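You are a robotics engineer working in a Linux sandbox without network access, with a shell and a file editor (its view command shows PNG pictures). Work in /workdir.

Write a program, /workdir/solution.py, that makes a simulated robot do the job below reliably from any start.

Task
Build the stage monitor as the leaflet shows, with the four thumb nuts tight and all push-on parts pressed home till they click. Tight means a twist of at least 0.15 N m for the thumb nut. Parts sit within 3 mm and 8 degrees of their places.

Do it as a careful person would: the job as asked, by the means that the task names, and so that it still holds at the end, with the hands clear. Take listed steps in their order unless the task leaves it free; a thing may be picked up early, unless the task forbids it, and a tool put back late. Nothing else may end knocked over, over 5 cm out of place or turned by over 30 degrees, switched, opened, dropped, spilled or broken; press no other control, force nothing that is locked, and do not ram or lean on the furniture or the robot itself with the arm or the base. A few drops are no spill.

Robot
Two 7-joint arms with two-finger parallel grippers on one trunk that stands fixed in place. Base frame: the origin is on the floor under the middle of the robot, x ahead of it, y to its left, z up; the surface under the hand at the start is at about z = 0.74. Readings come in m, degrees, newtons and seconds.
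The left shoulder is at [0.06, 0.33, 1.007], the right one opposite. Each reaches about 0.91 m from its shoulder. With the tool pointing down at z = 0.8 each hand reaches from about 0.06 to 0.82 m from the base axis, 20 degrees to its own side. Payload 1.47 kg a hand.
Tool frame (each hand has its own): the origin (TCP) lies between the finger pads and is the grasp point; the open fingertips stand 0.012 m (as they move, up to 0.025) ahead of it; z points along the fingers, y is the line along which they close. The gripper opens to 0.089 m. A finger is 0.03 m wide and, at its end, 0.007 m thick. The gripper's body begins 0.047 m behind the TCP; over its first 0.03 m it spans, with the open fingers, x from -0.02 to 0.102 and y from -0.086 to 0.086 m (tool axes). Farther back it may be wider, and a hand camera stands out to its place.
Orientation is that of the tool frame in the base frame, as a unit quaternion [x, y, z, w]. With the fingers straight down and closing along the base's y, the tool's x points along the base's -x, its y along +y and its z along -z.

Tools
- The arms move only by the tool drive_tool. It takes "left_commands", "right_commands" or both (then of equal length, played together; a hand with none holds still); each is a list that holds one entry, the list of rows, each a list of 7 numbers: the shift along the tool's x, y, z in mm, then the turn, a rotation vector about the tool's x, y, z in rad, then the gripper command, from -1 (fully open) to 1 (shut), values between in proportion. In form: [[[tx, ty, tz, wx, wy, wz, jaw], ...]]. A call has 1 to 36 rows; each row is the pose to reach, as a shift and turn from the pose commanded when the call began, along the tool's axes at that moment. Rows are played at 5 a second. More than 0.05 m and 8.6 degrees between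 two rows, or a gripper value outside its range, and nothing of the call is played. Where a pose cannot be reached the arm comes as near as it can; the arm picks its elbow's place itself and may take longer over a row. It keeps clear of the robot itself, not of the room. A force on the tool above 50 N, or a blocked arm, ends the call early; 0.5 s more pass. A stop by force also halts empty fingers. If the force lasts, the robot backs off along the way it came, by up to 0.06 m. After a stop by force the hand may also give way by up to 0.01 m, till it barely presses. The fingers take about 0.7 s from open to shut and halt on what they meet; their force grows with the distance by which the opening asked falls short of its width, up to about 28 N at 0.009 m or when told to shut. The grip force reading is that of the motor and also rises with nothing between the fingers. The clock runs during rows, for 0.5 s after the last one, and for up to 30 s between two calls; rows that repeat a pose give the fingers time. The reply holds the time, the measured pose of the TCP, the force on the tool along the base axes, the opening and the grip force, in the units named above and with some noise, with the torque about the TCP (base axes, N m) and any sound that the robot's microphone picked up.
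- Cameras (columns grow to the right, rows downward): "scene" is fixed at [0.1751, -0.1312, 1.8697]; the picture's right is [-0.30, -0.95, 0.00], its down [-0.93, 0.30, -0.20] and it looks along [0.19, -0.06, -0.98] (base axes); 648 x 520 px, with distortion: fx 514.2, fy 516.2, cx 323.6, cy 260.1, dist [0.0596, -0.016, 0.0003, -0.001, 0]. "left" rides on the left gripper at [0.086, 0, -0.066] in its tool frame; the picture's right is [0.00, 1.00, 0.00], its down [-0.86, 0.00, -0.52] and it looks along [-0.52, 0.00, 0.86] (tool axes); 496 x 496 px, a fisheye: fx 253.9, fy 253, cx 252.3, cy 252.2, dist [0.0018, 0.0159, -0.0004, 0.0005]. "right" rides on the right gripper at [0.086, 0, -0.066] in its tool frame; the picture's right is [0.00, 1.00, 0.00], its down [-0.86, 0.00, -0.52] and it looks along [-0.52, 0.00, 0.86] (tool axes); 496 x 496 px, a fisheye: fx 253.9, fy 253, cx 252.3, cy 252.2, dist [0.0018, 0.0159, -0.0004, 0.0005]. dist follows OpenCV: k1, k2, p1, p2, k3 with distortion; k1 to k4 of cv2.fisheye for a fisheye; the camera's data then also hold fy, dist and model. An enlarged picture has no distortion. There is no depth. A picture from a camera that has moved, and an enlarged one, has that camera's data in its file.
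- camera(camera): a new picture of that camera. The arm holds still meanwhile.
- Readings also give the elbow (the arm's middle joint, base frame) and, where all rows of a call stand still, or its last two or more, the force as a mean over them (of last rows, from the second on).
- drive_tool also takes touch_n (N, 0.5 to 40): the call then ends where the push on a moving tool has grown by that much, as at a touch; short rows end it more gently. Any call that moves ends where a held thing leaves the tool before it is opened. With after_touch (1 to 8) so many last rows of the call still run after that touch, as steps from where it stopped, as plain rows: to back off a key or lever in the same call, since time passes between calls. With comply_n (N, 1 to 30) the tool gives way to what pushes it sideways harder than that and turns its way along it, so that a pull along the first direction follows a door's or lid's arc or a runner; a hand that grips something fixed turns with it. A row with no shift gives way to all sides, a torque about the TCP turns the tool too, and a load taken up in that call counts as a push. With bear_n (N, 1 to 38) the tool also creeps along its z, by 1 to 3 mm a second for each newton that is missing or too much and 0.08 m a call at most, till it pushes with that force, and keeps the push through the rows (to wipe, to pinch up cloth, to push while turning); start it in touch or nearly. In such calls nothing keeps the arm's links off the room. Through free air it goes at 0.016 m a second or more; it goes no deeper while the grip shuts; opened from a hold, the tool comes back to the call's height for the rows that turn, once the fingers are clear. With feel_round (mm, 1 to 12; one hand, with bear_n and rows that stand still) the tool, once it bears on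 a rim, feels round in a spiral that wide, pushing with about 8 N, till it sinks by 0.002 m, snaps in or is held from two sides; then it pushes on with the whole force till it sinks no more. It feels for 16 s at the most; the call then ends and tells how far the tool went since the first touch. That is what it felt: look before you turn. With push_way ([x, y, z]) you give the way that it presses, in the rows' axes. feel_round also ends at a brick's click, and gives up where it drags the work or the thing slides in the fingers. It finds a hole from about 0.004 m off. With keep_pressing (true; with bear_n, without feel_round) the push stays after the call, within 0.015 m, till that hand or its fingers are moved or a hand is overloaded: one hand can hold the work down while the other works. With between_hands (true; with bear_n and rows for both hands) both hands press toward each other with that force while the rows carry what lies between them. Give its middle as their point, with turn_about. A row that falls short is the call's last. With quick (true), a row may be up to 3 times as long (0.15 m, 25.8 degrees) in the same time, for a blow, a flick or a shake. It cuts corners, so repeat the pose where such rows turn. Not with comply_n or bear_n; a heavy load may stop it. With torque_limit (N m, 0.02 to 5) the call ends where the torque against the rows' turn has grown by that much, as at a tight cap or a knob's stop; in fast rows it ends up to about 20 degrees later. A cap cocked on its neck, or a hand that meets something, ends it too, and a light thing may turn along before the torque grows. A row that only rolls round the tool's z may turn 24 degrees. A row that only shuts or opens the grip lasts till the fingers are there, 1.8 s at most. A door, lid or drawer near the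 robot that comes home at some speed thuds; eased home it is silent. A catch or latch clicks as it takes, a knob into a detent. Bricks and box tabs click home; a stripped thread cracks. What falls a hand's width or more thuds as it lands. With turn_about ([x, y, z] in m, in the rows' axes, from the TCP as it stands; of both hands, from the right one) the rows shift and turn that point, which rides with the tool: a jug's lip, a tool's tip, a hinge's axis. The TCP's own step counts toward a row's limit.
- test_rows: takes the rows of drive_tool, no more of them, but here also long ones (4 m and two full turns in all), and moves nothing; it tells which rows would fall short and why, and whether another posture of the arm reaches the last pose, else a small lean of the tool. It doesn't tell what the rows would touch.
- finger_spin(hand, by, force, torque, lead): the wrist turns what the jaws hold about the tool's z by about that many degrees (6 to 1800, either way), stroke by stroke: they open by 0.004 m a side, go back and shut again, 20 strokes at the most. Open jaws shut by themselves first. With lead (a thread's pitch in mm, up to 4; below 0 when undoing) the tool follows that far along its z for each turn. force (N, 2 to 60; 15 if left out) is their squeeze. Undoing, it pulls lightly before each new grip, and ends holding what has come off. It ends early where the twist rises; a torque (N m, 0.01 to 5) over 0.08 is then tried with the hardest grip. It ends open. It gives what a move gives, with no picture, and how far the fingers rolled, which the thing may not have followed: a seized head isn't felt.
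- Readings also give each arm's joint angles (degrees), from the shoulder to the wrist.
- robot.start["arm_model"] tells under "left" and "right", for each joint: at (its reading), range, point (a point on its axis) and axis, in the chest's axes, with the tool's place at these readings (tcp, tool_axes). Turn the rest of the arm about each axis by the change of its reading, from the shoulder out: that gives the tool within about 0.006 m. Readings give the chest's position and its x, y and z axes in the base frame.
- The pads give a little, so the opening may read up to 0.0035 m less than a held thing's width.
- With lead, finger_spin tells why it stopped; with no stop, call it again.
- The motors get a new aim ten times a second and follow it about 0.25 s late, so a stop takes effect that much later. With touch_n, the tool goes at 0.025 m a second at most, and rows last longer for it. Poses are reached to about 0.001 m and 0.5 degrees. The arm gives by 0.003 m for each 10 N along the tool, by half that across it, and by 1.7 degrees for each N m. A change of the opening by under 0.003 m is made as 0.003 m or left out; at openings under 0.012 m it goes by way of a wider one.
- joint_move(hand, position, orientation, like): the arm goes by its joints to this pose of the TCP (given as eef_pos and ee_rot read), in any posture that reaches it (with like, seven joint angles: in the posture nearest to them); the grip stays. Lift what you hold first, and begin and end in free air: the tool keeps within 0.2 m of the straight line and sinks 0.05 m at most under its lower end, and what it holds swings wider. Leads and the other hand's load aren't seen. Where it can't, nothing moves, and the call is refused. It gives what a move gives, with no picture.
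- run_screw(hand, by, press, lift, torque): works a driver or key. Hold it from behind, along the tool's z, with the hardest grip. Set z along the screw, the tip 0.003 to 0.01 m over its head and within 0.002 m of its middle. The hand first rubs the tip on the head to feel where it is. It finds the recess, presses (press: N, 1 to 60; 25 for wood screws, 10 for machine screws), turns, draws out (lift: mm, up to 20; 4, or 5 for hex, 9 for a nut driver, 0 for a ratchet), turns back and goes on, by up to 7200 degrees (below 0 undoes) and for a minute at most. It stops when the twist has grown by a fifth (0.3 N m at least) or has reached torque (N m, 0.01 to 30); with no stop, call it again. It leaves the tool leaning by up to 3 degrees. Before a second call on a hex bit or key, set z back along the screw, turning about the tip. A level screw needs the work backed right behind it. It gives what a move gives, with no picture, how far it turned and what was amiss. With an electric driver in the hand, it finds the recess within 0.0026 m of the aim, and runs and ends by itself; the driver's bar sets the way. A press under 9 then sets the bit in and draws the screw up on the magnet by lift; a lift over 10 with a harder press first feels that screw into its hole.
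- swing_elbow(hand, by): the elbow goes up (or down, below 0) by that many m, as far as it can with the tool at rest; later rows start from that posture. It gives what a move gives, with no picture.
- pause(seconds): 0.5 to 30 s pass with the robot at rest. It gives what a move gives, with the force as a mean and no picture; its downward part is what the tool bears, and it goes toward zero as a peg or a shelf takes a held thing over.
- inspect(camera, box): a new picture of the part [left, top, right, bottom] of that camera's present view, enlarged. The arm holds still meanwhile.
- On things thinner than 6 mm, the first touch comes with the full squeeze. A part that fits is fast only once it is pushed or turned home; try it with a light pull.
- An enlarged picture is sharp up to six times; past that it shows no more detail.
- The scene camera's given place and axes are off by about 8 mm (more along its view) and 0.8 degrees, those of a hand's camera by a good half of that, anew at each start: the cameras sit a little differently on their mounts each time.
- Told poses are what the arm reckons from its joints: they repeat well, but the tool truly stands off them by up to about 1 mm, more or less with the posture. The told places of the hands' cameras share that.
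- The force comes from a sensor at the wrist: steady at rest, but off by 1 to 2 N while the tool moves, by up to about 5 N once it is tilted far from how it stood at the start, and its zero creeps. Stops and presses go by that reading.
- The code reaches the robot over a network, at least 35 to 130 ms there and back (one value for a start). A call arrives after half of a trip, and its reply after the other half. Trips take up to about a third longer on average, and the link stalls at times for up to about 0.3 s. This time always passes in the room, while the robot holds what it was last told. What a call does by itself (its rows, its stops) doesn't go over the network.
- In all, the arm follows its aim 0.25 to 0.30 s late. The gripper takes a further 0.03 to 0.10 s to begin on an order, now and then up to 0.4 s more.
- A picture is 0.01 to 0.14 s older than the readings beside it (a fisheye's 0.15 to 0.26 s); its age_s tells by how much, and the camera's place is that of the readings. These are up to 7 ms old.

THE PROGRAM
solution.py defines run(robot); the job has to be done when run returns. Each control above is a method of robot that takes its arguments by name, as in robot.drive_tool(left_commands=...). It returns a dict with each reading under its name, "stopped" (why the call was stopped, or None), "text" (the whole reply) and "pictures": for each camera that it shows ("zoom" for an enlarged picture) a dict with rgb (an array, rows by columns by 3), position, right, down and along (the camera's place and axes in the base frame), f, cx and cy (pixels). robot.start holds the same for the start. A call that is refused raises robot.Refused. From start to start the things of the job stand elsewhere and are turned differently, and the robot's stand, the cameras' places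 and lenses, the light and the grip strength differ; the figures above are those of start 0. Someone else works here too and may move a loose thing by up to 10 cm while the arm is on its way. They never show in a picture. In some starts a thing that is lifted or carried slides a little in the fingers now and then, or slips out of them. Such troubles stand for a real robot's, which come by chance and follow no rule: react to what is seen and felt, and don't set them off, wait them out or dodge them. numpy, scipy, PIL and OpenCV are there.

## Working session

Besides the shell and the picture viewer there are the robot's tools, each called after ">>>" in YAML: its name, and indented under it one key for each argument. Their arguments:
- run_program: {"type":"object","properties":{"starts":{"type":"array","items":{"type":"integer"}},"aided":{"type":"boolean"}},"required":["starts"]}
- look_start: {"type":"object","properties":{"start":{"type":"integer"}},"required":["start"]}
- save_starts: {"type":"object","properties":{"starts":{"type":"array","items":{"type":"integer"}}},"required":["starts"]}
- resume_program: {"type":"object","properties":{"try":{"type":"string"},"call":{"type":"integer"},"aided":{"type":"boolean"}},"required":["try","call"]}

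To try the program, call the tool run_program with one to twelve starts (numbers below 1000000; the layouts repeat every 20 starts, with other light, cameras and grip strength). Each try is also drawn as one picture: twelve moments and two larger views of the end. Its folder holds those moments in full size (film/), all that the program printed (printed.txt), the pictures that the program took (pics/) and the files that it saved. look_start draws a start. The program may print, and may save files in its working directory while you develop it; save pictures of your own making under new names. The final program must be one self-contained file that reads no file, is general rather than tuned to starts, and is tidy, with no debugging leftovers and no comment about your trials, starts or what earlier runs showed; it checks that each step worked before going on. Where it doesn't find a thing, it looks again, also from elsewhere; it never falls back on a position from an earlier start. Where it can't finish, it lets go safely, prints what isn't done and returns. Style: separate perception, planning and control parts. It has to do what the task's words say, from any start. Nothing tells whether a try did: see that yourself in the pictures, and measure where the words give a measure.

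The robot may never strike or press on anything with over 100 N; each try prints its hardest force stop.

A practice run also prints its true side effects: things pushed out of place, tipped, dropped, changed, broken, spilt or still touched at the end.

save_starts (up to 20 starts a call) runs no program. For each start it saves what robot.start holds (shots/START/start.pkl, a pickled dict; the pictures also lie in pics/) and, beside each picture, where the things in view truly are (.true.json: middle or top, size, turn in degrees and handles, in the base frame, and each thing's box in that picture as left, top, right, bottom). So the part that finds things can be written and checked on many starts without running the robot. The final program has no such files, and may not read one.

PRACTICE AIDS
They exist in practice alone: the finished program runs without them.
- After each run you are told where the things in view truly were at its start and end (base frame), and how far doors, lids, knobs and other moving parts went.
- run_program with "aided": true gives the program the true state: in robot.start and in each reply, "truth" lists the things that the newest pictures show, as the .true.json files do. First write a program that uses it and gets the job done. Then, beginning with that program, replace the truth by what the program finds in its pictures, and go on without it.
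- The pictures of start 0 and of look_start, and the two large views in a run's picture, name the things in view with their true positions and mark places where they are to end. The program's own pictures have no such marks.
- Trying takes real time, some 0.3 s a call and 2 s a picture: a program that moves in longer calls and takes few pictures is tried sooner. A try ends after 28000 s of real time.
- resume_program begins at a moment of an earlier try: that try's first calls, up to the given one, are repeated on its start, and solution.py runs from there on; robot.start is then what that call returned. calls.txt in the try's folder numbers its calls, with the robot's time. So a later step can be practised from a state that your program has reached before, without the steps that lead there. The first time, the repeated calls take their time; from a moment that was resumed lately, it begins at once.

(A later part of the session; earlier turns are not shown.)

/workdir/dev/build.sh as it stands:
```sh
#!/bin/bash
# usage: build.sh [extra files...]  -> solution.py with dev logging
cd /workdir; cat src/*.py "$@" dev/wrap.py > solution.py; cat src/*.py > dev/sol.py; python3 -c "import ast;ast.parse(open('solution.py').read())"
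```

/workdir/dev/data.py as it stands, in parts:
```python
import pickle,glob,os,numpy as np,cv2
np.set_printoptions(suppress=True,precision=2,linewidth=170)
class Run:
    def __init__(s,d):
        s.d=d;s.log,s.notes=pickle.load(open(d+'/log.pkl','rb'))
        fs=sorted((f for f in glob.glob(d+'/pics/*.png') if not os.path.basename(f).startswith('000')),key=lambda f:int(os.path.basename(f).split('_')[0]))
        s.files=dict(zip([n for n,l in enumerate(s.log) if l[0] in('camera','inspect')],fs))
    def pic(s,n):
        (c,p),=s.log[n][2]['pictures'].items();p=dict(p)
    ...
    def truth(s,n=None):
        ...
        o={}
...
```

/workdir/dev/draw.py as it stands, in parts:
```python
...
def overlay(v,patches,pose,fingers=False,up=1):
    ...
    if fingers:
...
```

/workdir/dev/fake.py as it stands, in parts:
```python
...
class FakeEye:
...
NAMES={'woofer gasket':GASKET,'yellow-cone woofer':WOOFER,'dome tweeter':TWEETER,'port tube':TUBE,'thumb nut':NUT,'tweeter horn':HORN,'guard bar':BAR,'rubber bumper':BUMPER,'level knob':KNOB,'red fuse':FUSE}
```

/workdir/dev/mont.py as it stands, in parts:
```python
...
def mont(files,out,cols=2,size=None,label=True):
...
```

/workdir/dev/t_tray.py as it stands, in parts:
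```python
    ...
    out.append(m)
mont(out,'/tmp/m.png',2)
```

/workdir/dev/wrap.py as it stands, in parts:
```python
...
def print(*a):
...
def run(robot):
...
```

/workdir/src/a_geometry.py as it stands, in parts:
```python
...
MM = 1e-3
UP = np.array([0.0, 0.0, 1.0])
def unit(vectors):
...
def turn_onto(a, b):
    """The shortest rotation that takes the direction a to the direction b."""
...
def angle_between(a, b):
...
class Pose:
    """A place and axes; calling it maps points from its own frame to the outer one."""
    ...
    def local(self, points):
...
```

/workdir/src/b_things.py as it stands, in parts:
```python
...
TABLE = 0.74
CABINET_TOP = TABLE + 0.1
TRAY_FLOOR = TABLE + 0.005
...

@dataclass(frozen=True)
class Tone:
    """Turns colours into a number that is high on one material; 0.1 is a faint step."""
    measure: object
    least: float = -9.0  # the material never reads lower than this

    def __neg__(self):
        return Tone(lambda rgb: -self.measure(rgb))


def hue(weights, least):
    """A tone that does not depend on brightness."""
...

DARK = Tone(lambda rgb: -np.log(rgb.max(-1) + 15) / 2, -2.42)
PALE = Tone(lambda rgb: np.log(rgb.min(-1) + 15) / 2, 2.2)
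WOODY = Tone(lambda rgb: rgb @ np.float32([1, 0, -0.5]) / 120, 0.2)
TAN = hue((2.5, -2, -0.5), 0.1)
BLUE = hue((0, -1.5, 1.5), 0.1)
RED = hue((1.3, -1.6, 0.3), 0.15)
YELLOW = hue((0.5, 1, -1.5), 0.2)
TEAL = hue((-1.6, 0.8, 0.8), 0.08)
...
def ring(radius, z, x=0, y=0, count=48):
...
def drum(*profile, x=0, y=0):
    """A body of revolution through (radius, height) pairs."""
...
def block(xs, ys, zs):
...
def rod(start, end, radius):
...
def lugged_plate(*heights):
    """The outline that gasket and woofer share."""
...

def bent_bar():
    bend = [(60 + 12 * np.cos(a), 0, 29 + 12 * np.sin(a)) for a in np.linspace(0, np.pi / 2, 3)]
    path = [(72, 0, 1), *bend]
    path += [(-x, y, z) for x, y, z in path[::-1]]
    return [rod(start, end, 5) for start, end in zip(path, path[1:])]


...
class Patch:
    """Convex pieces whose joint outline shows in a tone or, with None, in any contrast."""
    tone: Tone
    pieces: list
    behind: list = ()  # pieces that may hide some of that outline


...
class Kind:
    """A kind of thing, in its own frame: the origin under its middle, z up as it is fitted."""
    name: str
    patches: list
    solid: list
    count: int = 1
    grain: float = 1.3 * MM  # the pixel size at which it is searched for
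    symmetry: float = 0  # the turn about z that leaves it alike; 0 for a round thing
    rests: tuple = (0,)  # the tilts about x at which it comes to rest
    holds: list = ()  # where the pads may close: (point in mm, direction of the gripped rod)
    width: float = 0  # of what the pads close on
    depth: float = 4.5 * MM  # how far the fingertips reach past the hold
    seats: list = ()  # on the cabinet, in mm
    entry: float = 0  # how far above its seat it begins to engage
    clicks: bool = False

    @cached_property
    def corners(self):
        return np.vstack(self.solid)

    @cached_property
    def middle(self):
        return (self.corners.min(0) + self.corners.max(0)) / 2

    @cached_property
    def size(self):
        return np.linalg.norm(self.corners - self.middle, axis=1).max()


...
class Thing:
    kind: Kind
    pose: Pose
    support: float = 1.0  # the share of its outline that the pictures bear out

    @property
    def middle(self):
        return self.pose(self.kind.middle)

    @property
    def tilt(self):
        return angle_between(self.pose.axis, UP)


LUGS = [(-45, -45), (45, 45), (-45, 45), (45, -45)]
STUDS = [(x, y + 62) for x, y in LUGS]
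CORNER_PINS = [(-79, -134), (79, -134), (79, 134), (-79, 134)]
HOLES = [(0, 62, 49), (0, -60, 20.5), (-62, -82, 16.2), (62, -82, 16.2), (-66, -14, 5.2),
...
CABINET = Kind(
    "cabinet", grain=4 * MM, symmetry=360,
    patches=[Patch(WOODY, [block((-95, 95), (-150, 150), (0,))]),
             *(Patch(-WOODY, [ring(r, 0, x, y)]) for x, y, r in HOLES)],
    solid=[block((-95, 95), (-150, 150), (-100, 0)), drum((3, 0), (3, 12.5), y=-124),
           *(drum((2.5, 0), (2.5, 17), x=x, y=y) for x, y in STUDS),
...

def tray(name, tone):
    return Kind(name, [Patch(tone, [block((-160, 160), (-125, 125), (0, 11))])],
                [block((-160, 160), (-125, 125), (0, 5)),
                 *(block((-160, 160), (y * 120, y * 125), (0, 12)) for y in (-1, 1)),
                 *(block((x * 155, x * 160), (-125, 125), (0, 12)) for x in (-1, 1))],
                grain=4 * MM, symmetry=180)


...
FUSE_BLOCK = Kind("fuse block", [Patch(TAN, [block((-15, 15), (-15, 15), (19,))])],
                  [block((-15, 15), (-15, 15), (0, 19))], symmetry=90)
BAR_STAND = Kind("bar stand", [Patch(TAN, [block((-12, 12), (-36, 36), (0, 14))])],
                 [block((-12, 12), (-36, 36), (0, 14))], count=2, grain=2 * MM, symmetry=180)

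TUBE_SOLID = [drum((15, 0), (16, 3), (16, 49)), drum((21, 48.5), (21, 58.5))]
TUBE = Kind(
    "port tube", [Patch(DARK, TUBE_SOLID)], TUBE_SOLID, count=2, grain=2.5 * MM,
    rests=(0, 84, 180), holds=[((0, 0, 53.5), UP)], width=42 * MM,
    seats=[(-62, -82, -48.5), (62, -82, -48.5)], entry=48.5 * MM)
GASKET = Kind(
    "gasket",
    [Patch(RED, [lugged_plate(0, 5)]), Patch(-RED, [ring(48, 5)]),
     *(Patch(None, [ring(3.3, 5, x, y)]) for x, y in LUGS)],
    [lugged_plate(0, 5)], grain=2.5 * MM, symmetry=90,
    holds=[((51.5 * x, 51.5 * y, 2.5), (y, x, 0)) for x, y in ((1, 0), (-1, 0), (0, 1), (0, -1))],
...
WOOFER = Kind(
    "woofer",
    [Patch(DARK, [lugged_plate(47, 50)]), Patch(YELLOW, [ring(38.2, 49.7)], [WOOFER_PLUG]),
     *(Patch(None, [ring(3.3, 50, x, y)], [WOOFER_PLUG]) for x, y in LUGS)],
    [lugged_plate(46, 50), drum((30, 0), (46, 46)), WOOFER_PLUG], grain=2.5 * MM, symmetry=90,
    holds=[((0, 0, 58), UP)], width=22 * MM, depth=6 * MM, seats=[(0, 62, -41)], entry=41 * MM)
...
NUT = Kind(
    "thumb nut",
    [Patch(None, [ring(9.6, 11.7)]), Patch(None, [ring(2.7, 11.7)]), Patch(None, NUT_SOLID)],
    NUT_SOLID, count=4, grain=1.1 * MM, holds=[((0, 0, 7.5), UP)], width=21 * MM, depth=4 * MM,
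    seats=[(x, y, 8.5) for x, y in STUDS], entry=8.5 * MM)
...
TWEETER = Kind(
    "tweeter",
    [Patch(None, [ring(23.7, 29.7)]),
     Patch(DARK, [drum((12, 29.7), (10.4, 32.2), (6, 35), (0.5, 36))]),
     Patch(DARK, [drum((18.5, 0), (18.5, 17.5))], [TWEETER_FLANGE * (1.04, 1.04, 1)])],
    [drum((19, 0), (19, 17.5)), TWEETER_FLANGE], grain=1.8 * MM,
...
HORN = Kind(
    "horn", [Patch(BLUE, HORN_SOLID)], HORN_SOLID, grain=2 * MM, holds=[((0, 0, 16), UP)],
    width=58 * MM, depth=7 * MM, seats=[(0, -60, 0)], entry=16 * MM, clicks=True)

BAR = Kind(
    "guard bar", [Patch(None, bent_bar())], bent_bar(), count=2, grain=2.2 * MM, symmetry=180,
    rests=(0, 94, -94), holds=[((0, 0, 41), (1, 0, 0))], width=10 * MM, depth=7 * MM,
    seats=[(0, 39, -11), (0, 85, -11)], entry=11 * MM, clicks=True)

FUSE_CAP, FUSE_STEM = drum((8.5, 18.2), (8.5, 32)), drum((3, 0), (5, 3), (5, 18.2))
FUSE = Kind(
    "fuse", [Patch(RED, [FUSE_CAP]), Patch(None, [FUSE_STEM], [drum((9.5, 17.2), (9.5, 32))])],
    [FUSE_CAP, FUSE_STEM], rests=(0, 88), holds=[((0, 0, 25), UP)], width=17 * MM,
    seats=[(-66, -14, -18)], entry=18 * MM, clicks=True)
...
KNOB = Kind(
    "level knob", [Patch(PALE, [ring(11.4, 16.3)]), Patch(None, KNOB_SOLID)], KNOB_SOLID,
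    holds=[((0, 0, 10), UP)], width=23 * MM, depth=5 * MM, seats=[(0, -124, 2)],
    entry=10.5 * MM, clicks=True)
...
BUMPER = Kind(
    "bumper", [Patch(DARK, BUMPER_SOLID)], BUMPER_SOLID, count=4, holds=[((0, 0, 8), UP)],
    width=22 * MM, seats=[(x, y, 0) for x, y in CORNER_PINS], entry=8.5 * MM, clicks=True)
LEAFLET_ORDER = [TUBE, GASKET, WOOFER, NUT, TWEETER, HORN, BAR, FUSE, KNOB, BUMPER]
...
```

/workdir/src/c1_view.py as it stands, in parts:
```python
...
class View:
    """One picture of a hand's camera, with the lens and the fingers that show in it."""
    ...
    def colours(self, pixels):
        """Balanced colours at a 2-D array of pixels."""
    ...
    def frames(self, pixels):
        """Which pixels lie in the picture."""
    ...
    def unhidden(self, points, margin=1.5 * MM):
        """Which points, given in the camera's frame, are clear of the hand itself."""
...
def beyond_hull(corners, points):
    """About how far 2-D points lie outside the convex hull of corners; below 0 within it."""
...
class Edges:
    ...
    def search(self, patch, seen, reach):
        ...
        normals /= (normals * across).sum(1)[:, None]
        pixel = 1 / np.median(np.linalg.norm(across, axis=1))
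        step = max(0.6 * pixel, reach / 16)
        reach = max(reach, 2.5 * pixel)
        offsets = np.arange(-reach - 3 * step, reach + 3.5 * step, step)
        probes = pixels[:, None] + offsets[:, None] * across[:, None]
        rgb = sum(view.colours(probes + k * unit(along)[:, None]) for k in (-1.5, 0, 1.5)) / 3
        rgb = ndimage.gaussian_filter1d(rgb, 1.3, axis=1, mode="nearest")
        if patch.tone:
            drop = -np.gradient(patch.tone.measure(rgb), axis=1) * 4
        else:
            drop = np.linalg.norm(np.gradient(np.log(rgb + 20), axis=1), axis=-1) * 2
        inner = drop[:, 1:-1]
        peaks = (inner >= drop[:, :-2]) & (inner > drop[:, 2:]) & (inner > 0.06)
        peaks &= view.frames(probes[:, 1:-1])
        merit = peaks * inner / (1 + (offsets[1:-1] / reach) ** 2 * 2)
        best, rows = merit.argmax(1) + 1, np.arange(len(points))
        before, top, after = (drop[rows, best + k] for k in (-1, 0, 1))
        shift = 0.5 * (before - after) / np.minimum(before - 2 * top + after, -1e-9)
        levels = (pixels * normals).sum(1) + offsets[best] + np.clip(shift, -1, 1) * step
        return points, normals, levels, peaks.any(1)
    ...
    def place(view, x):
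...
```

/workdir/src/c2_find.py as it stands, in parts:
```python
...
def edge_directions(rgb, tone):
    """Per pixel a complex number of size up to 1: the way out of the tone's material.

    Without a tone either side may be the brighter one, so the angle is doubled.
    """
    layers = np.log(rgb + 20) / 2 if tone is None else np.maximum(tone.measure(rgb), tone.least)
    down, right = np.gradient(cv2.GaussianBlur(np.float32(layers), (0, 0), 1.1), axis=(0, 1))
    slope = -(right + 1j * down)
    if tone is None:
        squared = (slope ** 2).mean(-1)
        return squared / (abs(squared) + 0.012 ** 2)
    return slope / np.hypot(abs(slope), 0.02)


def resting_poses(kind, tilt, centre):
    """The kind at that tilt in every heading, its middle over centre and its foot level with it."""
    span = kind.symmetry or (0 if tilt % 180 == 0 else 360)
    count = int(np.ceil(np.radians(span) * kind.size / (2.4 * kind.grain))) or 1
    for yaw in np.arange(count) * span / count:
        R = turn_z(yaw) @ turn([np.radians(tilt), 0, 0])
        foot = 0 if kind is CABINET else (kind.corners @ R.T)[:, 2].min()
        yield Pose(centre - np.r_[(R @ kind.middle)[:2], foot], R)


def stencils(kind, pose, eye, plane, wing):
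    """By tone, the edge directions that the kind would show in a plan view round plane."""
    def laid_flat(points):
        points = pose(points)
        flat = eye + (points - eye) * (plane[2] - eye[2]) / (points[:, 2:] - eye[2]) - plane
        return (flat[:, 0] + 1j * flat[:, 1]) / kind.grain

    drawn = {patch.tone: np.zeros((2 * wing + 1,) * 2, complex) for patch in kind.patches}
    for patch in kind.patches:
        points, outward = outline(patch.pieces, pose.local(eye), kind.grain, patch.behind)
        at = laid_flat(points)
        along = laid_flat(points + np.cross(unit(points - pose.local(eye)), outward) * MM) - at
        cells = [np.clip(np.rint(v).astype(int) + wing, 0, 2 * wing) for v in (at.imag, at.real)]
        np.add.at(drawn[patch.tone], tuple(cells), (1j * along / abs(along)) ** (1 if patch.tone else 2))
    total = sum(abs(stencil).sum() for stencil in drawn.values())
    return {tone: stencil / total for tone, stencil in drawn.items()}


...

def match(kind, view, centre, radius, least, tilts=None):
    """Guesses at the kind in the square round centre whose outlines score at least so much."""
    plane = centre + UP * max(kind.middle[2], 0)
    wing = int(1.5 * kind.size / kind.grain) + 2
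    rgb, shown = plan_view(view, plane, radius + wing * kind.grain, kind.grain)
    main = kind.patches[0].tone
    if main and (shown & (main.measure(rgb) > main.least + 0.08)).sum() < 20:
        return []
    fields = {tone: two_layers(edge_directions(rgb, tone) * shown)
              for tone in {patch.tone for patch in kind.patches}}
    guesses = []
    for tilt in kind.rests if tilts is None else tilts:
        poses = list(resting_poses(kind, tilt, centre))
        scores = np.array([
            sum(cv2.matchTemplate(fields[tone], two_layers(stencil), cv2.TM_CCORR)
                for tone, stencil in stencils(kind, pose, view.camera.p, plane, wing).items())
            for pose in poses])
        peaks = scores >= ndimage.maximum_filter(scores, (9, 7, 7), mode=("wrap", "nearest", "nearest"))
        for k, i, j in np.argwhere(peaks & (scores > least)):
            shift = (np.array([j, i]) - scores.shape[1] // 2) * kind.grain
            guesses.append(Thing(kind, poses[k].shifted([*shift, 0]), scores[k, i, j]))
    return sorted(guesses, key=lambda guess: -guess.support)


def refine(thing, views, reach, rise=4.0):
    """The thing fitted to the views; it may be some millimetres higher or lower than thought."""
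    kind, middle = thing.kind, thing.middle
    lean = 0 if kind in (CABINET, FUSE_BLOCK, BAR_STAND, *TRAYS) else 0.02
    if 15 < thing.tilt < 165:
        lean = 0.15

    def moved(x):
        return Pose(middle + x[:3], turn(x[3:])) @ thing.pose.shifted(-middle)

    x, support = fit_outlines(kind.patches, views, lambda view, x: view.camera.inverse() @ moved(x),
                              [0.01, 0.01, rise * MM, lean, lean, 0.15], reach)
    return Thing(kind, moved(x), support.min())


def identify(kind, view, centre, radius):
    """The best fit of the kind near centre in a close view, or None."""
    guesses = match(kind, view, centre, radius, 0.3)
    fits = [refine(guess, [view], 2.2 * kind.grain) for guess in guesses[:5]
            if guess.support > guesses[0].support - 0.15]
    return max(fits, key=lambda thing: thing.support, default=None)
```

```bash
cd /workdir && python3 - <<'E'
import re
p='src/b_things.py';s=open(p).read()
s=s.replace('''    """Turns colours into a number that is high on one material; 0.1 is a faint step."""
    measure: object
    least: float = -9.0  # the material never reads lower than this
''','''    """Turns colours into a number that is high on one material; 0.1 is a faint step."""
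    measure: object
    least: float = -9.0  # the material never reads lower than this
    signed: bool = True  # if not, there are three numbers, and any change in them counts
''')
s=s.replace('''DARK = Tone(''','''def contrast(brightness):
    """A tone for any change of colour, in which a change of brightness counts so much."""
    mix = np.float32(np.eye(3) - (1 - brightness) / 3)
    return Tone(lambda rgb: np.log(rgb + 20) @ mix / 2, signed=False)


ANY, TINT = contrast(1), contrast(0.25)
DARK = Tone(''')
s=s.replace("TAN = hue((2.5, -2, -0.5), 0.1)\n","")
s=s.replace('show in a tone or, with None, in any contrast.','XX').replace('shows in a tone or, with None, in any contrast.','shows in a tone.')
s=s.replace('Patch(None, bent_bar())','Patch(TINT, bent_bar())').replace('Patch(None,','Patch(ANY,')
a=s.index('def tray(');b=s.index('TUBE_SOLID =')
s=s[:a]+'''def tray(name, tone, racks):
    rims = [*(block((-160, 160), (y * 119, y * 125), (0, 12)) for y in (-1, 1)),
            *(block((x * 154, x * 160), (-125, 125), (0, 12)) for x in (-1, 1))]
    return Kind(name, [Patch(tone, [block((-160, 160), (-125, 125), (0, 11))]),
                       *(Patch(-tone, [rack]) for rack in racks)],
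                [block((-160, 160), (-125, 125), (0, 5)), *rims, *racks],
                grain=4 * MM, symmetry=360)


TRAYS = {
    "right": tray("teal tray", TEAL, [block((15, 45), (-100, -70), (5, 24))]),
    "left": tray("yellow tray", YELLOW,
                 [*(block((x - 11, x + 11), (-107, -37), (5, 19)) for x in (-27, 117)),
                  *(block((x - 4, x + 4), (-22, 114), (5, 13)) for x in (-104, -49))])}

'''+s[b:]
s=s.replace('''    @cached_property
    def size(self):''','''    @cached_property
    def core(self):
        """The middle of its longest piece."""
        return max(self.solid, key=lambda piece: np.ptp(piece, axis=0).max()).mean(0)

    @cached_property
    def size(self):''')
s=s.replace('''    @property
    def tilt(self):
        return angle_between(self.pose.axis, UP)
''','''    @property
    def tilt(self):
        return angle_between(self.pose.axis, UP)

    @property
    def pieces(self):
        return [self.pose(piece) for piece in self.kind.solid]

    @property
    def foot(self):
        return self.pose(self.kind.corners)[:, 2].min()
''')
s=s.replace("rests=(0, 94, -94)","rests=(0, 92, -92, 110, -110)")
open(p,'w').write(s)

p='src/c1_view.py';s=open(p).read()
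s=s.replace('''        if patch.tone:
            drop = -np.gradient(patch.tone.measure(rgb), axis=1) * 4
        else:
            drop = np.linalg.norm(np.gradient(np.log(rgb + 20), axis=1), axis=-1) * 2
''','''        drop = -np.gradient(patch.tone.measure(rgb), axis=1) * 4
        if not patch.tone.signed:
            drop = np.linalg.norm(drop, axis=-1)
''')
open(p,'w').write(s)

p='src/c2_find.py';s=open(p).read()
s=s.replace('''    Without a tone either side may be the brighter one, so the angle is doubled.
    """
    layers = np.log(rgb + 20) / 2 if tone is None else np.maximum(tone.measure(rgb), tone.least)
''','''    Where the tone has no sign, the two sides are alike, so the angle is doubled.
    """
    layers = np.maximum(tone.measure(rgb), tone.least)
''').replace("    if tone is None:\n        squared","    if not tone.signed:\n        squared")
s=s.replace('''        np.add.at(drawn[patch.tone], tuple(cells), (1j * along / abs(along)) ** (1 if patch.tone else 2))
''','''        across = 1j * along / abs(along)
        np.add.at(drawn[patch.tone], tuple(cells), across if patch.tone.signed else across ** 2)
''')
s=s.replace("    if main and (shown &","    if main.signed and (shown &")
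s=s.replace("lean = 0 if kind in (CABINET, FUSE_BLOCK, BAR_STAND, *TRAYS) else 0.02","lean = 0.02 if kind.holds else 0")
a=s.index('def identify(')
s=s[:a]+'''def identify(kind, view, centre, radius):
    """The best fit of the kind near centre in a close view, or None."""
    fits = []
    for tilt in kind.rests:
        guesses = match(kind, view, centre, radius, 0.25, [tilt])
        fits += [refine(guess, [view], 2.2 * kind.grain) for guess in guesses[:3]
                 if guess.support > guesses[0].support - 0.15]
    return max(fits, key=lambda thing: thing.support - (thing.tilt > 165) * 0.1, default=None)


'''
open(p,'w').write(s)
E
cat > src/c3_bench.py <<'E'
class Camera:
    """The camera of one hand, with what has been learnt about its mount and its colours."""

    def __init__(self, robot, side):
        self.robot, self.side = robot, side
        self.mount, self.gains = np.zeros(6), np.ones(3)
        self.wide = None

    def glance(self):
        reply = self.robot.camera(camera=self.side)
        self.wide = View(reply["pictures"][self.side], reply[f"{self.side}_finger_gap"],
                         self.mount, self.gains)
        return self.wide

    def zoom(self, point, half):
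        """An enlarged view of a ball round the point, from where the last glance was taken."""
        wide, edge = self.wide, len(self.wide.rgb)
        seen = wide.camera.local(point)
        pixels = wide.pixels(seen + ring(half / MM, 0) @ turn_onto(UP, unit(seen)).T)
        radius = np.clip(np.ptp(pixels, axis=0).max() / 2, 0.07 * edge, 0.36 * edge)
        centre = np.clip((pixels.min(0) + pixels.max(0)) / 2, radius, edge - radius)
        box = [int(value) for value in (*(centre - radius), *(centre + radius))]
        picture = self.robot.inspect(camera=self.side, box=box)["pictures"]["zoom"]
        return View(picture, wide.gap, self.mount, self.gains)

    def close_up(self, thing):
        return self.zoom(thing.middle, thing.kind.size + 0.015)


LEAST_SUPPORT = 0.45


def clash(a, b):
    """Whether two things would take up the same place."""
    def within(thing, other):
        core = thing.pose(thing.kind.core)
        return any(beyond_hull(piece[:, :2], core[:2]) < 0 and core[2] < piece[:, 2].max() + 0.005
                   for piece in other.pieces)

    return within(a, b) or within(b, a)


class Bench:
    """What is known of the table: the cabinet, the trays, the parts and other tall things."""

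    def __init__(self):
        self.cabinet = None
        self.trays = {}
        self.clutter = []
        self.loose, self.fitted = [], []

    def pieces(self, without=None):
        things = [Thing(CABINET, self.cabinet), *self.trays.values(), *self.loose, *self.fitted]
        return [piece for thing in things if thing is not without
                for piece in thing.pieces] + self.clutter

    def of_kind(self, kind):
        return [thing for thing in self.loose if thing.kind is kind]

    def missing(self, kind):
        return kind.count - sum(thing.kind is kind for thing in self.loose + self.fitted)

    def over_cabinet(self, points, margin=0.0):
        return (abs(self.cabinet.local(points)[..., :2]) < CABINET.corners[:, :2].max(0) + margin).all(-1)

    def in_plain_view(self, thing, view):
        """Whether neither the hand nor the cabinet hides the thing, and it is near enough."""
        middle, seen = thing.middle, view.camera.local(thing.middle)
        ray = np.linspace(middle, view.camera.p, 80)
        behind = middle[2] < CABINET_TOP and self.over_cabinet(ray[ray[:, 2] < CABINET_TOP + 0.03]).any()
        return (not behind and angle_between(middle - view.camera.p, -UP) < 48
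                and view.frames(view.pixels(seen)) and view.unhidden(seen, 0.01))

    def find_tray(self, camera, kind, centre):
        guesses = match(kind, camera.wide, np.r_[centre[:2], TABLE], 0.14, 0.25)[:3]
        if guesses:
            view = camera.close_up(guesses[0])
            tray = max((refine(guess, [view], 0.008, rise=0.5) for guess in guesses),
                       key=lambda thing: thing.support)
            if tray.support > 0.3:
                self.trays[kind] = tray

    def check(self, camera):
        """Forgets the loose things that are no longer where they were."""
        for thing in list(self.loose):
            if self.in_plain_view(thing, camera.wide):
                now = refine(thing, [camera.close_up(thing)], 4 * MM, rise=1)
                if now.support < max(thing.support - 0.25, LEAST_SUPPORT):
                    self.loose.remove(thing)
                else:
                    thing.pose = now.pose

    def search(self, camera, kind, centre):
        """Looks for missing things of the kind on the level of centre, in the squares round it."""
        half, wide = 0.125, camera.wide
        guesses = [guess for x, y in itertools.product((-half, half), repeat=2)
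                   for guess in match(kind, wide, centre + (x, y, 0), half, 0.33)]
        on_top = centre[2] > CABINET_TOP - 0.01
        looks, tried, doubtful = self.missing(kind) + 5, [], []
        for guess in sorted(guesses, key=lambda guess: -guess.support):
            if len(tried) == looks or not self.missing(kind):
                break
            if (self.over_cabinet(guess.middle) == on_top and self.in_plain_view(guess, wide)
                    and not any(clash(guess, other) for other in self.loose + self.fitted + tried)):
                tried.append(guess)
                thing = identify(kind, camera.close_up(guess), np.r_[guess.middle[:2], centre[2]], 0.012)
                if thing and thing.support > 0.72:
                    self.admit(thing)
                elif thing and thing.support > LEAST_SUPPORT:
                    doubtful.append(thing)
        for thing in sorted(doubtful, key=lambda thing: -thing.support):
            self.admit(thing)

    def admit(self, thing):
        if self.missing(thing.kind) and not any(clash(thing, other) for other in self.loose + self.fitted):
            self.loose.append(thing)


E
cat >> src/b_things.py <<'E'
E
sed -i 's/^LEAFLET_ORDER = .*/&\nSEARCH_ORDER = [WOOFER, GASKET, BAR, HORN, TUBE, TWEETER, FUSE, NUT, KNOB, BUMPER]/' src/b_things.py
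cat > dev/t_survey.py <<'E'
from fake import *
import sys,time
FakeEye.close_up=Camera.close_up
def one(k):
    b=Bench();t0=time.time();nz=0;o=[]
    for side,off,kinds in(('left',.3,SEARCH_ORDER[:3]),('right',-.31,SEARCH_ORDER[3:])):
        e=FakeEye(k,side,0);b.cabinet=e.cab;c=np.r_[e.cab.p[:2]+[-.02,off],TRAY_FLOOR]
        b.find_tray(e,TRAYS[side],c)
        for kind in kinds: b.search(e,kind,c+[0,-.04*(side=='right'),0])
        nz+=e.n
    T=[(NAMES[t['name']],np.array(t['centre']),t['tilt']) for t in e.run.truth() if t['name'] in NAMES]
    for t in b.loose:
        c=[(np.linalg.norm((p-t.middle)[:2]),p,tl) for K,p,tl in T if K is t.kind]
        d,p,tl=min(c,key=lambda x:x[0]) if c else (np.nan,t.middle,t.tilt)
        if d>.003 or abs(tl-t.tilt)>8 or t.support<.6 or abs(p-t.middle)[2]>.004: o.append('%s s%.2f d%.0f z%.0f t%.0f/%.0f'%(t.kind.name,t.support,d*1e3,(t.middle-p)[2]*1e3,t.tilt,tl))
    print(k,'%.0fs'%(time.time()-t0),nz,'trays',['%.0f %.2f'%(t.pose.heading,t.support) for t in b.trays.values()],'missing',[K.name for K in SEARCH_ORDER if b.missing(K)],o,flush=True)
    return b.cabinet.p,b.cabinet.R,[(t.kind.name,t.pose.p,t.pose.R,t.support) for t in [*b.trays.values(),*b.loose]]
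if __name__=='__main__':
    import multiprocessing as mp
    cv2.setNumThreads(1)
    ks=list(map(int,sys.argv[1:])) or range(20)
    R=mp.Pool(2).map(one,ks,1)
    if len(R)==20: pickle.dump(R,open('benches.pkl','wb'))
E
dev/build.sh && cd dev && OMP_NUM_THREADS=1 python3 t_survey.py
```

```text
0 31s 40 trays ['1 0.44', '-0 0.77'] missing ['gasket'] ['guard bar s0.56 d8 z-21 t88/0', 'guard bar s0.45 d3 z-3 t0/0', 'bumper s0.60 d1 z-2 t0/0']
1 31s 35 trays ['-0 0.44', '-0 0.81'] missing ['port tube'] ['guard bar s0.57 d3 z-3 t0/0', 'guard bar s0.56 d10 z-21 t91/0', 'bumper s0.56 d0 z-2 t0/0']
2 28s 27 trays ['-0 0.53', '-0 0.85'] missing ['gasket'] ['guard bar s0.58 d7 z-22 t89/0', 'guard bar s0.52 d3 z-4 t0/0']
3 28s 25 trays ['-3 0.41', '1 0.79'] missing ['gasket'] ['guard bar s0.57 d8 z-21 t89/0', 'guard bar s0.57 d3 z-4 t0/0']
5 28s 25 trays ['-2 0.46', '-1 0.75'] missing ['gasket'] ['guard bar s0.59 d2 z-4 t0/0', 'guard bar s0.49 d12 z-16 t114/0', 'bumper s0.98 d4 z-2 t0/0', 'bumper s1.00 d4 z3 t0/0', 'bumper s1.00 d3 z-2 t0/0', 'bumper s1.00 d4 z-2 t0/0']
4 30s 40 trays ['-1 0.39', '-0 0.84'] missing ['bumper'] ['gasket s0.48 d1 z-3 t0/0', 'guard bar s0.57 d5 z-21 t89/0', 'guard bar s0.52 d4 z-4 t0/0', 'thumb nut s0.48 d89 z0 t0/0']
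6 28s 30 trays ['-3 0.51', '0 0.90'] missing [] ['guard bar s0.49 d16 z-20 t93/0', 'guard bar s0.48 d3 z-5 t0/0']
7 29s 30 trays ['-5 0.44', '-0 0.85'] missing [] ['guard bar s0.57 d3 z-4 t0/0', 'thumb nut s0.90 d1 z5 t0/0']
8 31s 30 trays ['2 0.40', '-0 0.73'] missing ['thumb nut'] ['gasket s0.55 d1 z-1 t0/0', 'guard bar s0.58 d8 z-20 t93/0', 'guard bar s0.53 d3 z-4 t0/0', 'thumb nut s0.85 d3 z4 t0/0']
9 29s 25 trays ['-3 0.41', '0 0.87'] missing ['gasket'] ['guard bar s0.60 d2 z-3 t0/0', 'guard bar s0.56 d11 z-21 t90/0', 'thumb nut s0.90 d1 z4 t0/0']
10 30s 32 trays ['-0 0.46', '1 0.85'] missing [] ['guard bar s0.60 d2 z-3 t0/0', 'guard bar s0.57 d9 z-21 t89/0', 'fuse s0.54 dnan z0 t89/89']
11 30s 38 trays ['-5 0.51', '-0 0.87'] missing ['bumper'] ['gasket s0.55 d1 z-2 t0/0', 'guard bar s0.61 d3 z-4 t0/0', 'guard bar s0.58 d12 z-20 t91/0', 'thumb nut s0.50 d49 z-0 t0/0', 'bumper s0.54 d2 z-1 t0/0']
12 30s 30 trays ['-4 0.45', '0 0.84'] missing [] ['guard bar s0.55 d11 z-21 t90/0', 'guard bar s0.54 d1 z-4 t0/0', 'thumb nut s0.84 d1 z5 t0/0']
13 31s 30 trays ['-4 0.46', '0 0.88'] missing [] ['gasket s0.53 d1 z-2 t0/0', 'guard bar s0.56 d9 z-21 t90/0', 'guard bar s0.49 d3 z-4 t0/0']
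14 29s 25 trays ['1 0.38', '0 0.89'] missing [] ['gasket s0.53 d1 z-2 t0/0', 'guard bar s0.57 d6 z-21 t89/0', 'guard bar s0.57 d2 z-3 t0/0']
15 29s 25 trays ['-4 0.45', '0 0.87'] missing [] ['gasket s0.48 d1 z-3 t0/0', 'guard bar s0.65 d4 z-4 t0/0', 'guard bar s0.58 d22 z-21 t90/0', 'port tube s0.85 d3 z-3 t90/92']
16 28s 28 trays ['-0 0.46', '0 0.88'] missing [] ['guard bar s0.56 d9 z-22 t88/0', 'guard bar s0.47 d4 z-4 t0/0', 'thumb nut s0.79 d1 z5 t0/0']
17 29s 35 trays ['-0 0.38', '-0 0.92'] missing [] ['guard bar s0.57 d9 z-20 t92/0', 'guard bar s0.50 d2 z-4 t0/0', 'port tube s0.48 d5 z-1 t86/84']
18 29s 30 trays ['-0 0.45', '0 0.85'] missing ['gasket'] ['guard bar s0.63 d59 z-3 t0/0', 'guard bar s0.57 d5 z-21 t89/0', 'thumb nut s0.88 d3 z5 t0/0']
19 29s 30 trays ['1 0.41', '0 0.88'] missing ['gasket'] ['guard bar s0.56 d6 z-21 t89/0', 'guard bar s0.50 d3 z-4 t0/0', 'thumb nut s0.55 d1 z-0 t0/0']
```

```bash
cd /workdir/dev && cat > t_show.py <<'E'
from fake import *
import sys
FakeEye.close_up=Camera.close_up
B=pickle.load(open('benches.pkl','rb'));K={k.name:k for k in LEAFLET_ORDER+list(TRAYS.values())}
ims=[]
for a in sys.argv[1:]:
    k,n=a.split(':');k=int(k)
    for name,p,R,s in B[k][2]:
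        if n in name:
            t=Thing(K[name],Pose(p,R));e=FakeEye(k,'left' if t.middle[1]>B[k][0][1] else 'right',0);v=e.close_up(t)
            im=overlay(v,t.kind.patches,t.pose);cv2.putText(im,'%d s%.2f t%.0f z%.0f'%(k,s,t.tilt,t.foot*1e3),(5,30),0,1,(255,255,255),2);ims.append(im)
mont(ims,'/tmp/m.png',3,480)
E
python3 t_show.py 4:gasket 4:bar 4:yellow 0:bar
```

```text
(no output)
```

View /tmp/m.png

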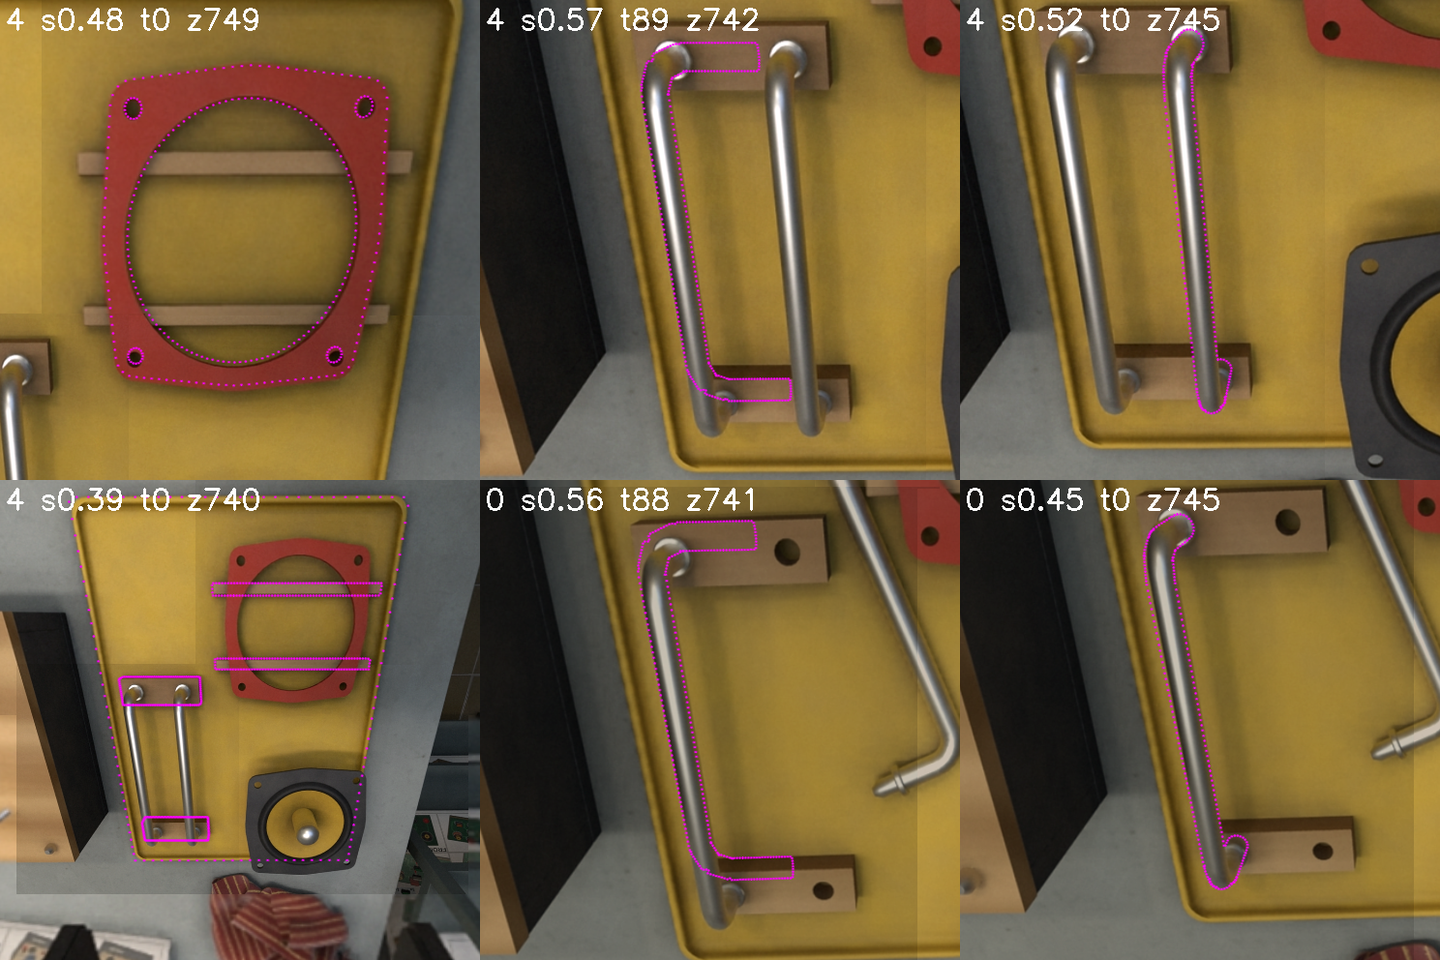

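```bash
cd /workdir/dev && python3 - <<'E'
from fake import *
ims=[]
for k,j,P in((0,0,[.435,.063,.751]),(0,1,[.435,.063,.751]),(2,0,[.507,.237,.752]),(2,1,[.507,.237,.752]),(4,0,None),(4,1,None)):
    e=FakeEye(k,'left',j)
    if P is None: P=[t['centre'] for t in e.run.truth() if t['name']=='guard bar'][0]
    v=e.zoom(np.array(P),.09);ims.append(np.clip(v.rgb*v.gains,0,255).astype(np.uint8))
mont(ims,'/tmp/m.png',3)
E
```

```text
(no output)
```

View /tmp/m.png

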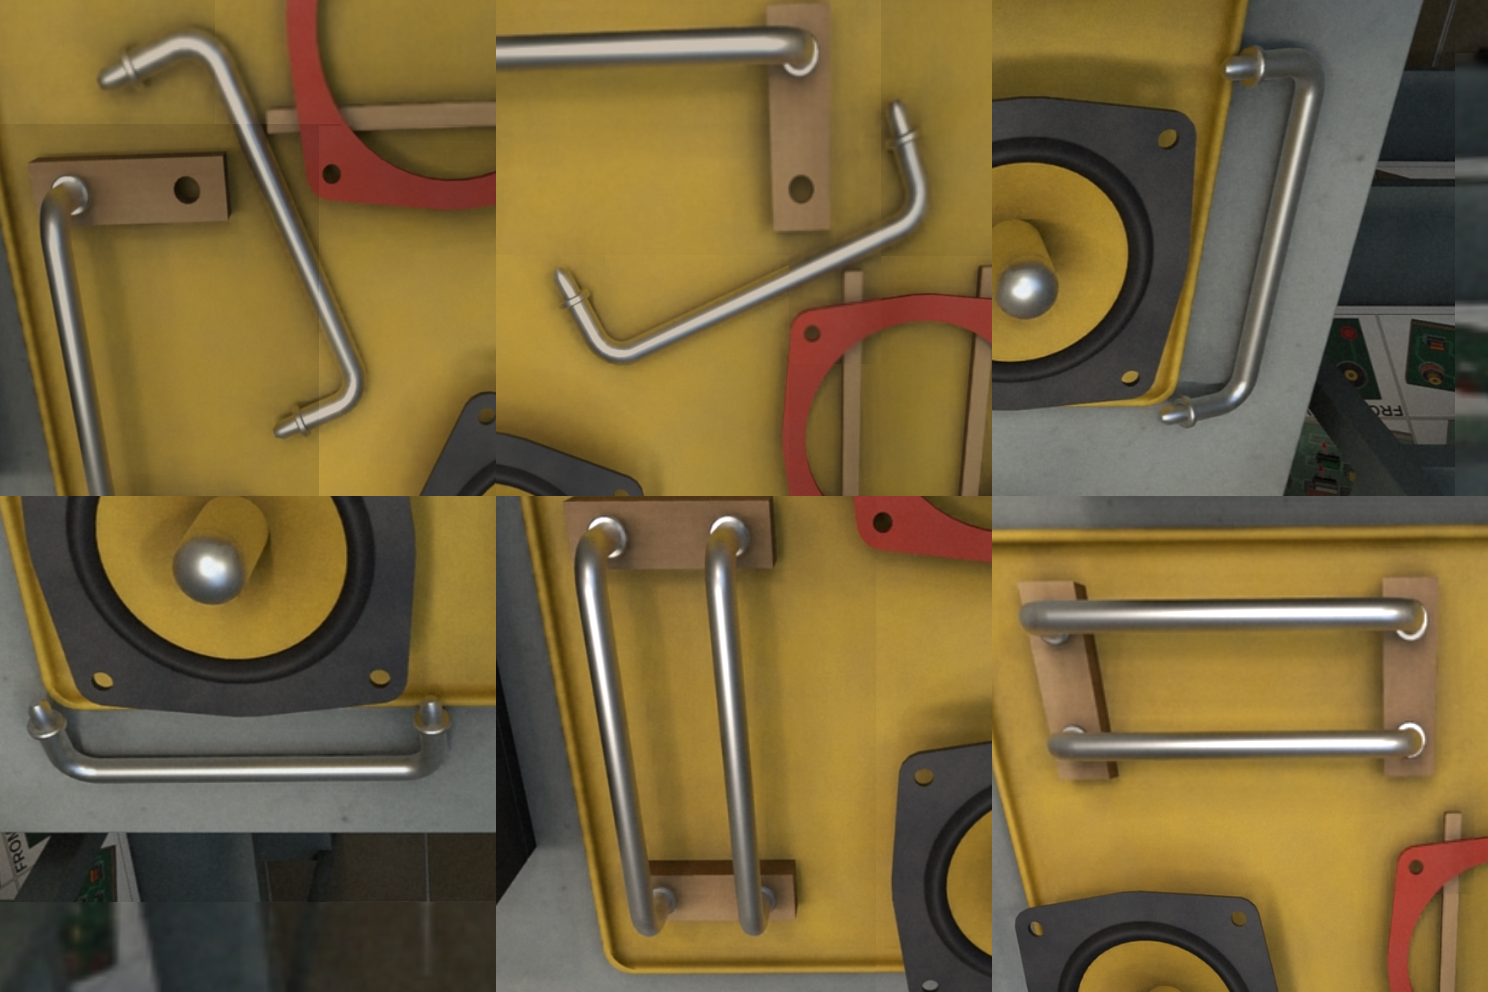

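```bash
cd /workdir && python3 - <<'E'
p='src/b_things.py';s=open(p).read()
a=s.index('def contrast(');b=s.index('DARK = Tone(')
s=s[:a]+'ANY = Tone(lambda rgb: np.log(rgb + 20) / 2, signed=False)\n'+s[b:]
s=s.replace('PALE = Tone(','SHADED = Tone(DARK.measure)\nPALE = Tone(')
a=s.index('def bent_bar(');b=s.index('@dataclass\nclass Patch')
s=s[:a]+'''def bent_bar(radius, foot):
    bend = [(60 + 12 * np.cos(a), 0, 29 + 12 * np.sin(a)) for a in np.linspace(0, np.pi / 2, 3)]
    path = [(72, 0, foot), *bend]
    path += [(-x, y, z) for x, y, z in path[::-1]]
    return [rod(start, end, radius) for start, end in zip(path, path[1:])]


'''+s[b:]
a=s.index('BAR = Kind(');b=s.index('FUSE_CAP,')
s=s[:a]+'''BAR_SOLID = [*bent_bar(5, 13), *(drum((2, 0), (4, 4), (4, 11), x=x) for x in (-72, 72)),
             *(drum((7, 11), (7, 13), x=x) for x in (-72, 72))]
BAR = Kind(
    "guard bar", [Patch(PALE, bent_bar(2.6, 3)), Patch(SHADED, BAR_SOLID)], BAR_SOLID,
    count=2, grain=2 * MM, symmetry=180, rests=[(0, 3), (93, 0), (-93, 0), (110, -5), (-110, -5)],
    holds=[((0, 0, 41), (1, 0, 0))], width=10 * MM, depth=7 * MM,
    seats=[(0, 39, -11), (0, 85, -11)], entry=11 * MM, clicks=True)

'''+s[b:]
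s=s.replace("rests: tuple = (0,)  # the tilts about x at which it comes to rest","rests: list = ((0, 0),)  # how it may lie: (tilt about x, mm that a rack lifts it)")
s=s.replace("rests=(0, 84, 180)","rests=[(0, 0), (84, 0), (180, 0)]").replace("rests=(0, 88)","rests=[(0, 1), (88, 0)]")
s=s.replace("[lugged_plate(0, 5)], grain=2.5 * MM, symmetry=90,","[lugged_plate(0, 5)], grain=2.5 * MM, symmetry=90, rests=[(0, 0), (0, 8)],")
open(p,'w').write(s)

p='src/c2_find.py';s=open(p).read()
s=s.replace('''def resting_poses(kind, tilt, centre):
    """The kind at that tilt in every heading, its middle over centre and its foot level with it."""
''','''def resting_poses(kind, rest, centre):
    """The kind in every heading, with its middle over centre, at rest on the level of centre."""
    tilt, lift = rest
''').replace("yield Pose(centre - np.r_[(R @ kind.middle)[:2], foot], R)","yield Pose(centre - np.r_[(R @ kind.middle)[:2], foot - lift * MM], R)")
s=s.replace("least, tilts=None):","least, rests=None):").replace('''    for tilt in kind.rests if tilts is None else tilts:
        poses = list(resting_poses(kind, tilt, centre))''','''    for rest in rests or kind.rests:
        poses = list(resting_poses(kind, rest, centre))''')
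a=s.index('def identify(')
s=s[:a]+'''def identify(kind, view, point, level):
    """Fits of the kind, at rest on that level, where a close view shows the point; best first."""
    fits, ray = [], point - view.camera.p
    for rest in kind.rests:
        height = next(resting_poses(kind, rest, UP * level))(kind.middle)[2]
        centre = point + ray * (height - point[2]) / ray[2]
        guesses = match(kind, view, np.r_[centre[:2], level], 0.008 + kind.size / 5, 0.2, [rest])
        fits += [refine(guess, [view], 2.2 * kind.grain) for guess in guesses[:3]
                 if guess.support > guesses[0].support - 0.15]
    return sorted(fits, key=lambda thing: (thing.tilt > 165) * 0.1 - thing.support)


'''
open(p,'w').write(s)

p='src/c3_bench.py';s=open(p).read()
s=s.replace("LEAST_SUPPORT = 0.45","LEAST_SUPPORT, AMPLE_SUPPORT = 0.42, 0.72")
a=s.index('    def search(')
s=s[:a]+'''    def sunk(self, thing):
        """Whether a thing that is not upright would reach into a tray's rim or rack."""
        centres = np.array([piece.mean(0) for piece in thing.pieces])
        return thing.tilt > 15 and any(
            ((beyond_hull(piece[:, :2], centres[:, :2]) < 0)
             & (centres[:, 2] < piece[:, 2].max() - MM)).any()
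            for tray in self.trays.values() for piece in tray.pieces[1:])

    def search(self, camera, kind, centre):
        """Looks for missing things of the kind on the level of centre, in the squares round it."""
        half, wide = 0.125, camera.wide
        guesses = [guess for x, y in itertools.product((-half, half), repeat=2)
                   for guess in match(kind, wide, centre + (x, y, 0), half, 0.3)]
        on_top = centre[2] > CABINET_TOP - 0.01
        looks, tried, doubtful = self.missing(kind) + 5, [], []
        for guess in sorted(guesses, key=lambda guess: -guess.support):
            if len(tried) == looks or not self.missing(kind):
                break
            known = [thing for thing in self.loose + self.fitted
                     if thing.support > AMPLE_SUPPORT or thing.kind.size >= 1.5 * kind.size
                     or thing.kind is kind]
            if (self.over_cabinet(guess.middle) == on_top and self.in_plain_view(guess, wide)
                    and not self.sunk(guess)
                    and not any(clash(guess, other) for other in known + tried)):
                tried.append(guess)
                fits = identify(kind, camera.close_up(guess), guess.middle, centre[2])
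                for thing in [fit for fit in fits if not self.sunk(fit)][:1]:
                    if thing.support > AMPLE_SUPPORT:
                        self.admit(thing)
                    elif thing.support > LEAST_SUPPORT:
                        doubtful.append(thing)
        for thing in sorted(doubtful, key=lambda thing: -thing.support):
            self.admit(thing)

    def admit(self, thing):
        """Takes the thing in, in place of any that explain the same spot less well."""
        rivals = [other for other in self.loose + self.fitted if clash(thing, other)]
        if self.missing(thing.kind) and all(other.support < thing.support - 0.1 for other in rivals):
            self.loose = [other for other in self.loose if other not in rivals] + [thing]


'''
open(p,'w').write(s)
E
dev/build.sh && cd dev && sed -i 's/t.support<.6 or abs(p-t.middle)\[2\]>.004/t.support<.6 or abs(p-t.middle)[2]>.006/; s/d>.003/d>.004/' t_survey.py && OMP_NUM_THREADS=1 python3 t_survey.py
```

```text
0 62s 41 trays ['1 0.44', '-0 0.77'] missing [] ['guard bar s0.57 d1 z-1 t0/0', 'guard bar s0.46 d1 z0 t109/94', 'bumper s0.60 d1 z-2 t0/0']
1 63s 35 trays ['-0 0.44', '-0 0.81'] missing ['port tube'] ['guard bar s0.59 d1 z-1 t0/0', 'guard bar s0.57 d1 z-1 t0/0', 'bumper s0.56 d0 z-2 t0/0']
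2 53s 25 trays ['-0 0.53', '-0 0.85'] missing [] ['guard bar s0.43 d2 z-1 t110/110']
3 54s 23 trays ['-3 0.41', '1 0.79'] missing [] []
4 55s 33 trays ['-1 0.39', '-0 0.84'] missing ['thumb nut'] []
5 63s 25 trays ['-2 0.46', '-1 0.75'] missing [] ['guard bar s0.49 d2 z-1 t0/0', 'bumper s1.00 d4 z3 t0/0']
6 62s 29 trays ['-3 0.51', '0 0.90'] missing ['guard bar'] ['guard bar s0.49 d2 z-1 t0/0']
7 64s 29 trays ['-5 0.44', '-0 0.85'] missing [] []
8 60s 28 trays ['2 0.40', '-0 0.73'] missing [] ['guard bar s0.55 d3 z-1 t0/0', 'thumb nut s0.45 d77 z5 t0/0']
9 57s 23 trays ['-3 0.41', '0 0.87'] missing [] ['guard bar s0.53 d2 z-1 t0/0']
10 55s 30 trays ['-0 0.46', '1 0.85'] missing [] ['guard bar s0.59 d1 z-1 t0/0', 'guard bar s0.45 d3 z-0 t0/0', 'fuse s0.54 dnan z0 t89/89']
11 51s 35 trays ['-5 0.51', '-0 0.87'] missing ['thumb nut'] ['guard bar s0.59 d1 z-1 t0/0', 'guard bar s0.56 d5 z-1 t0/0', 'bumper s0.54 d2 z-1 t0/0']
12 55s 28 trays ['-4 0.45', '0 0.84'] missing [] ['guard bar s0.48 d3 z-0 t0/0']
13 60s 29 trays ['-4 0.46', '0 0.88'] missing [] []
14 58s 24 trays ['1 0.38', '0 0.89'] missing [] ['guard bar s0.55 d2 z-0 t0/0']
15 53s 23 trays ['-4 0.45', '0 0.87'] missing [] []
16 53s 26 trays ['-0 0.46', '0 0.88'] missing [] ['guard bar s0.46 d7 z-0 t0/0']
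17 61s 35 trays ['-0 0.38', '-0 0.92'] missing [] ['guard bar s0.52 d3 z-0 t0/0', 'port tube s0.48 d5 z-1 t86/84']
18 60s 29 trays ['-0 0.45', '0 0.85'] missing [] []
Still running in the background as job /tmp/bash_jobs.1000/a6f3a0120e1d (pid 3036).
```

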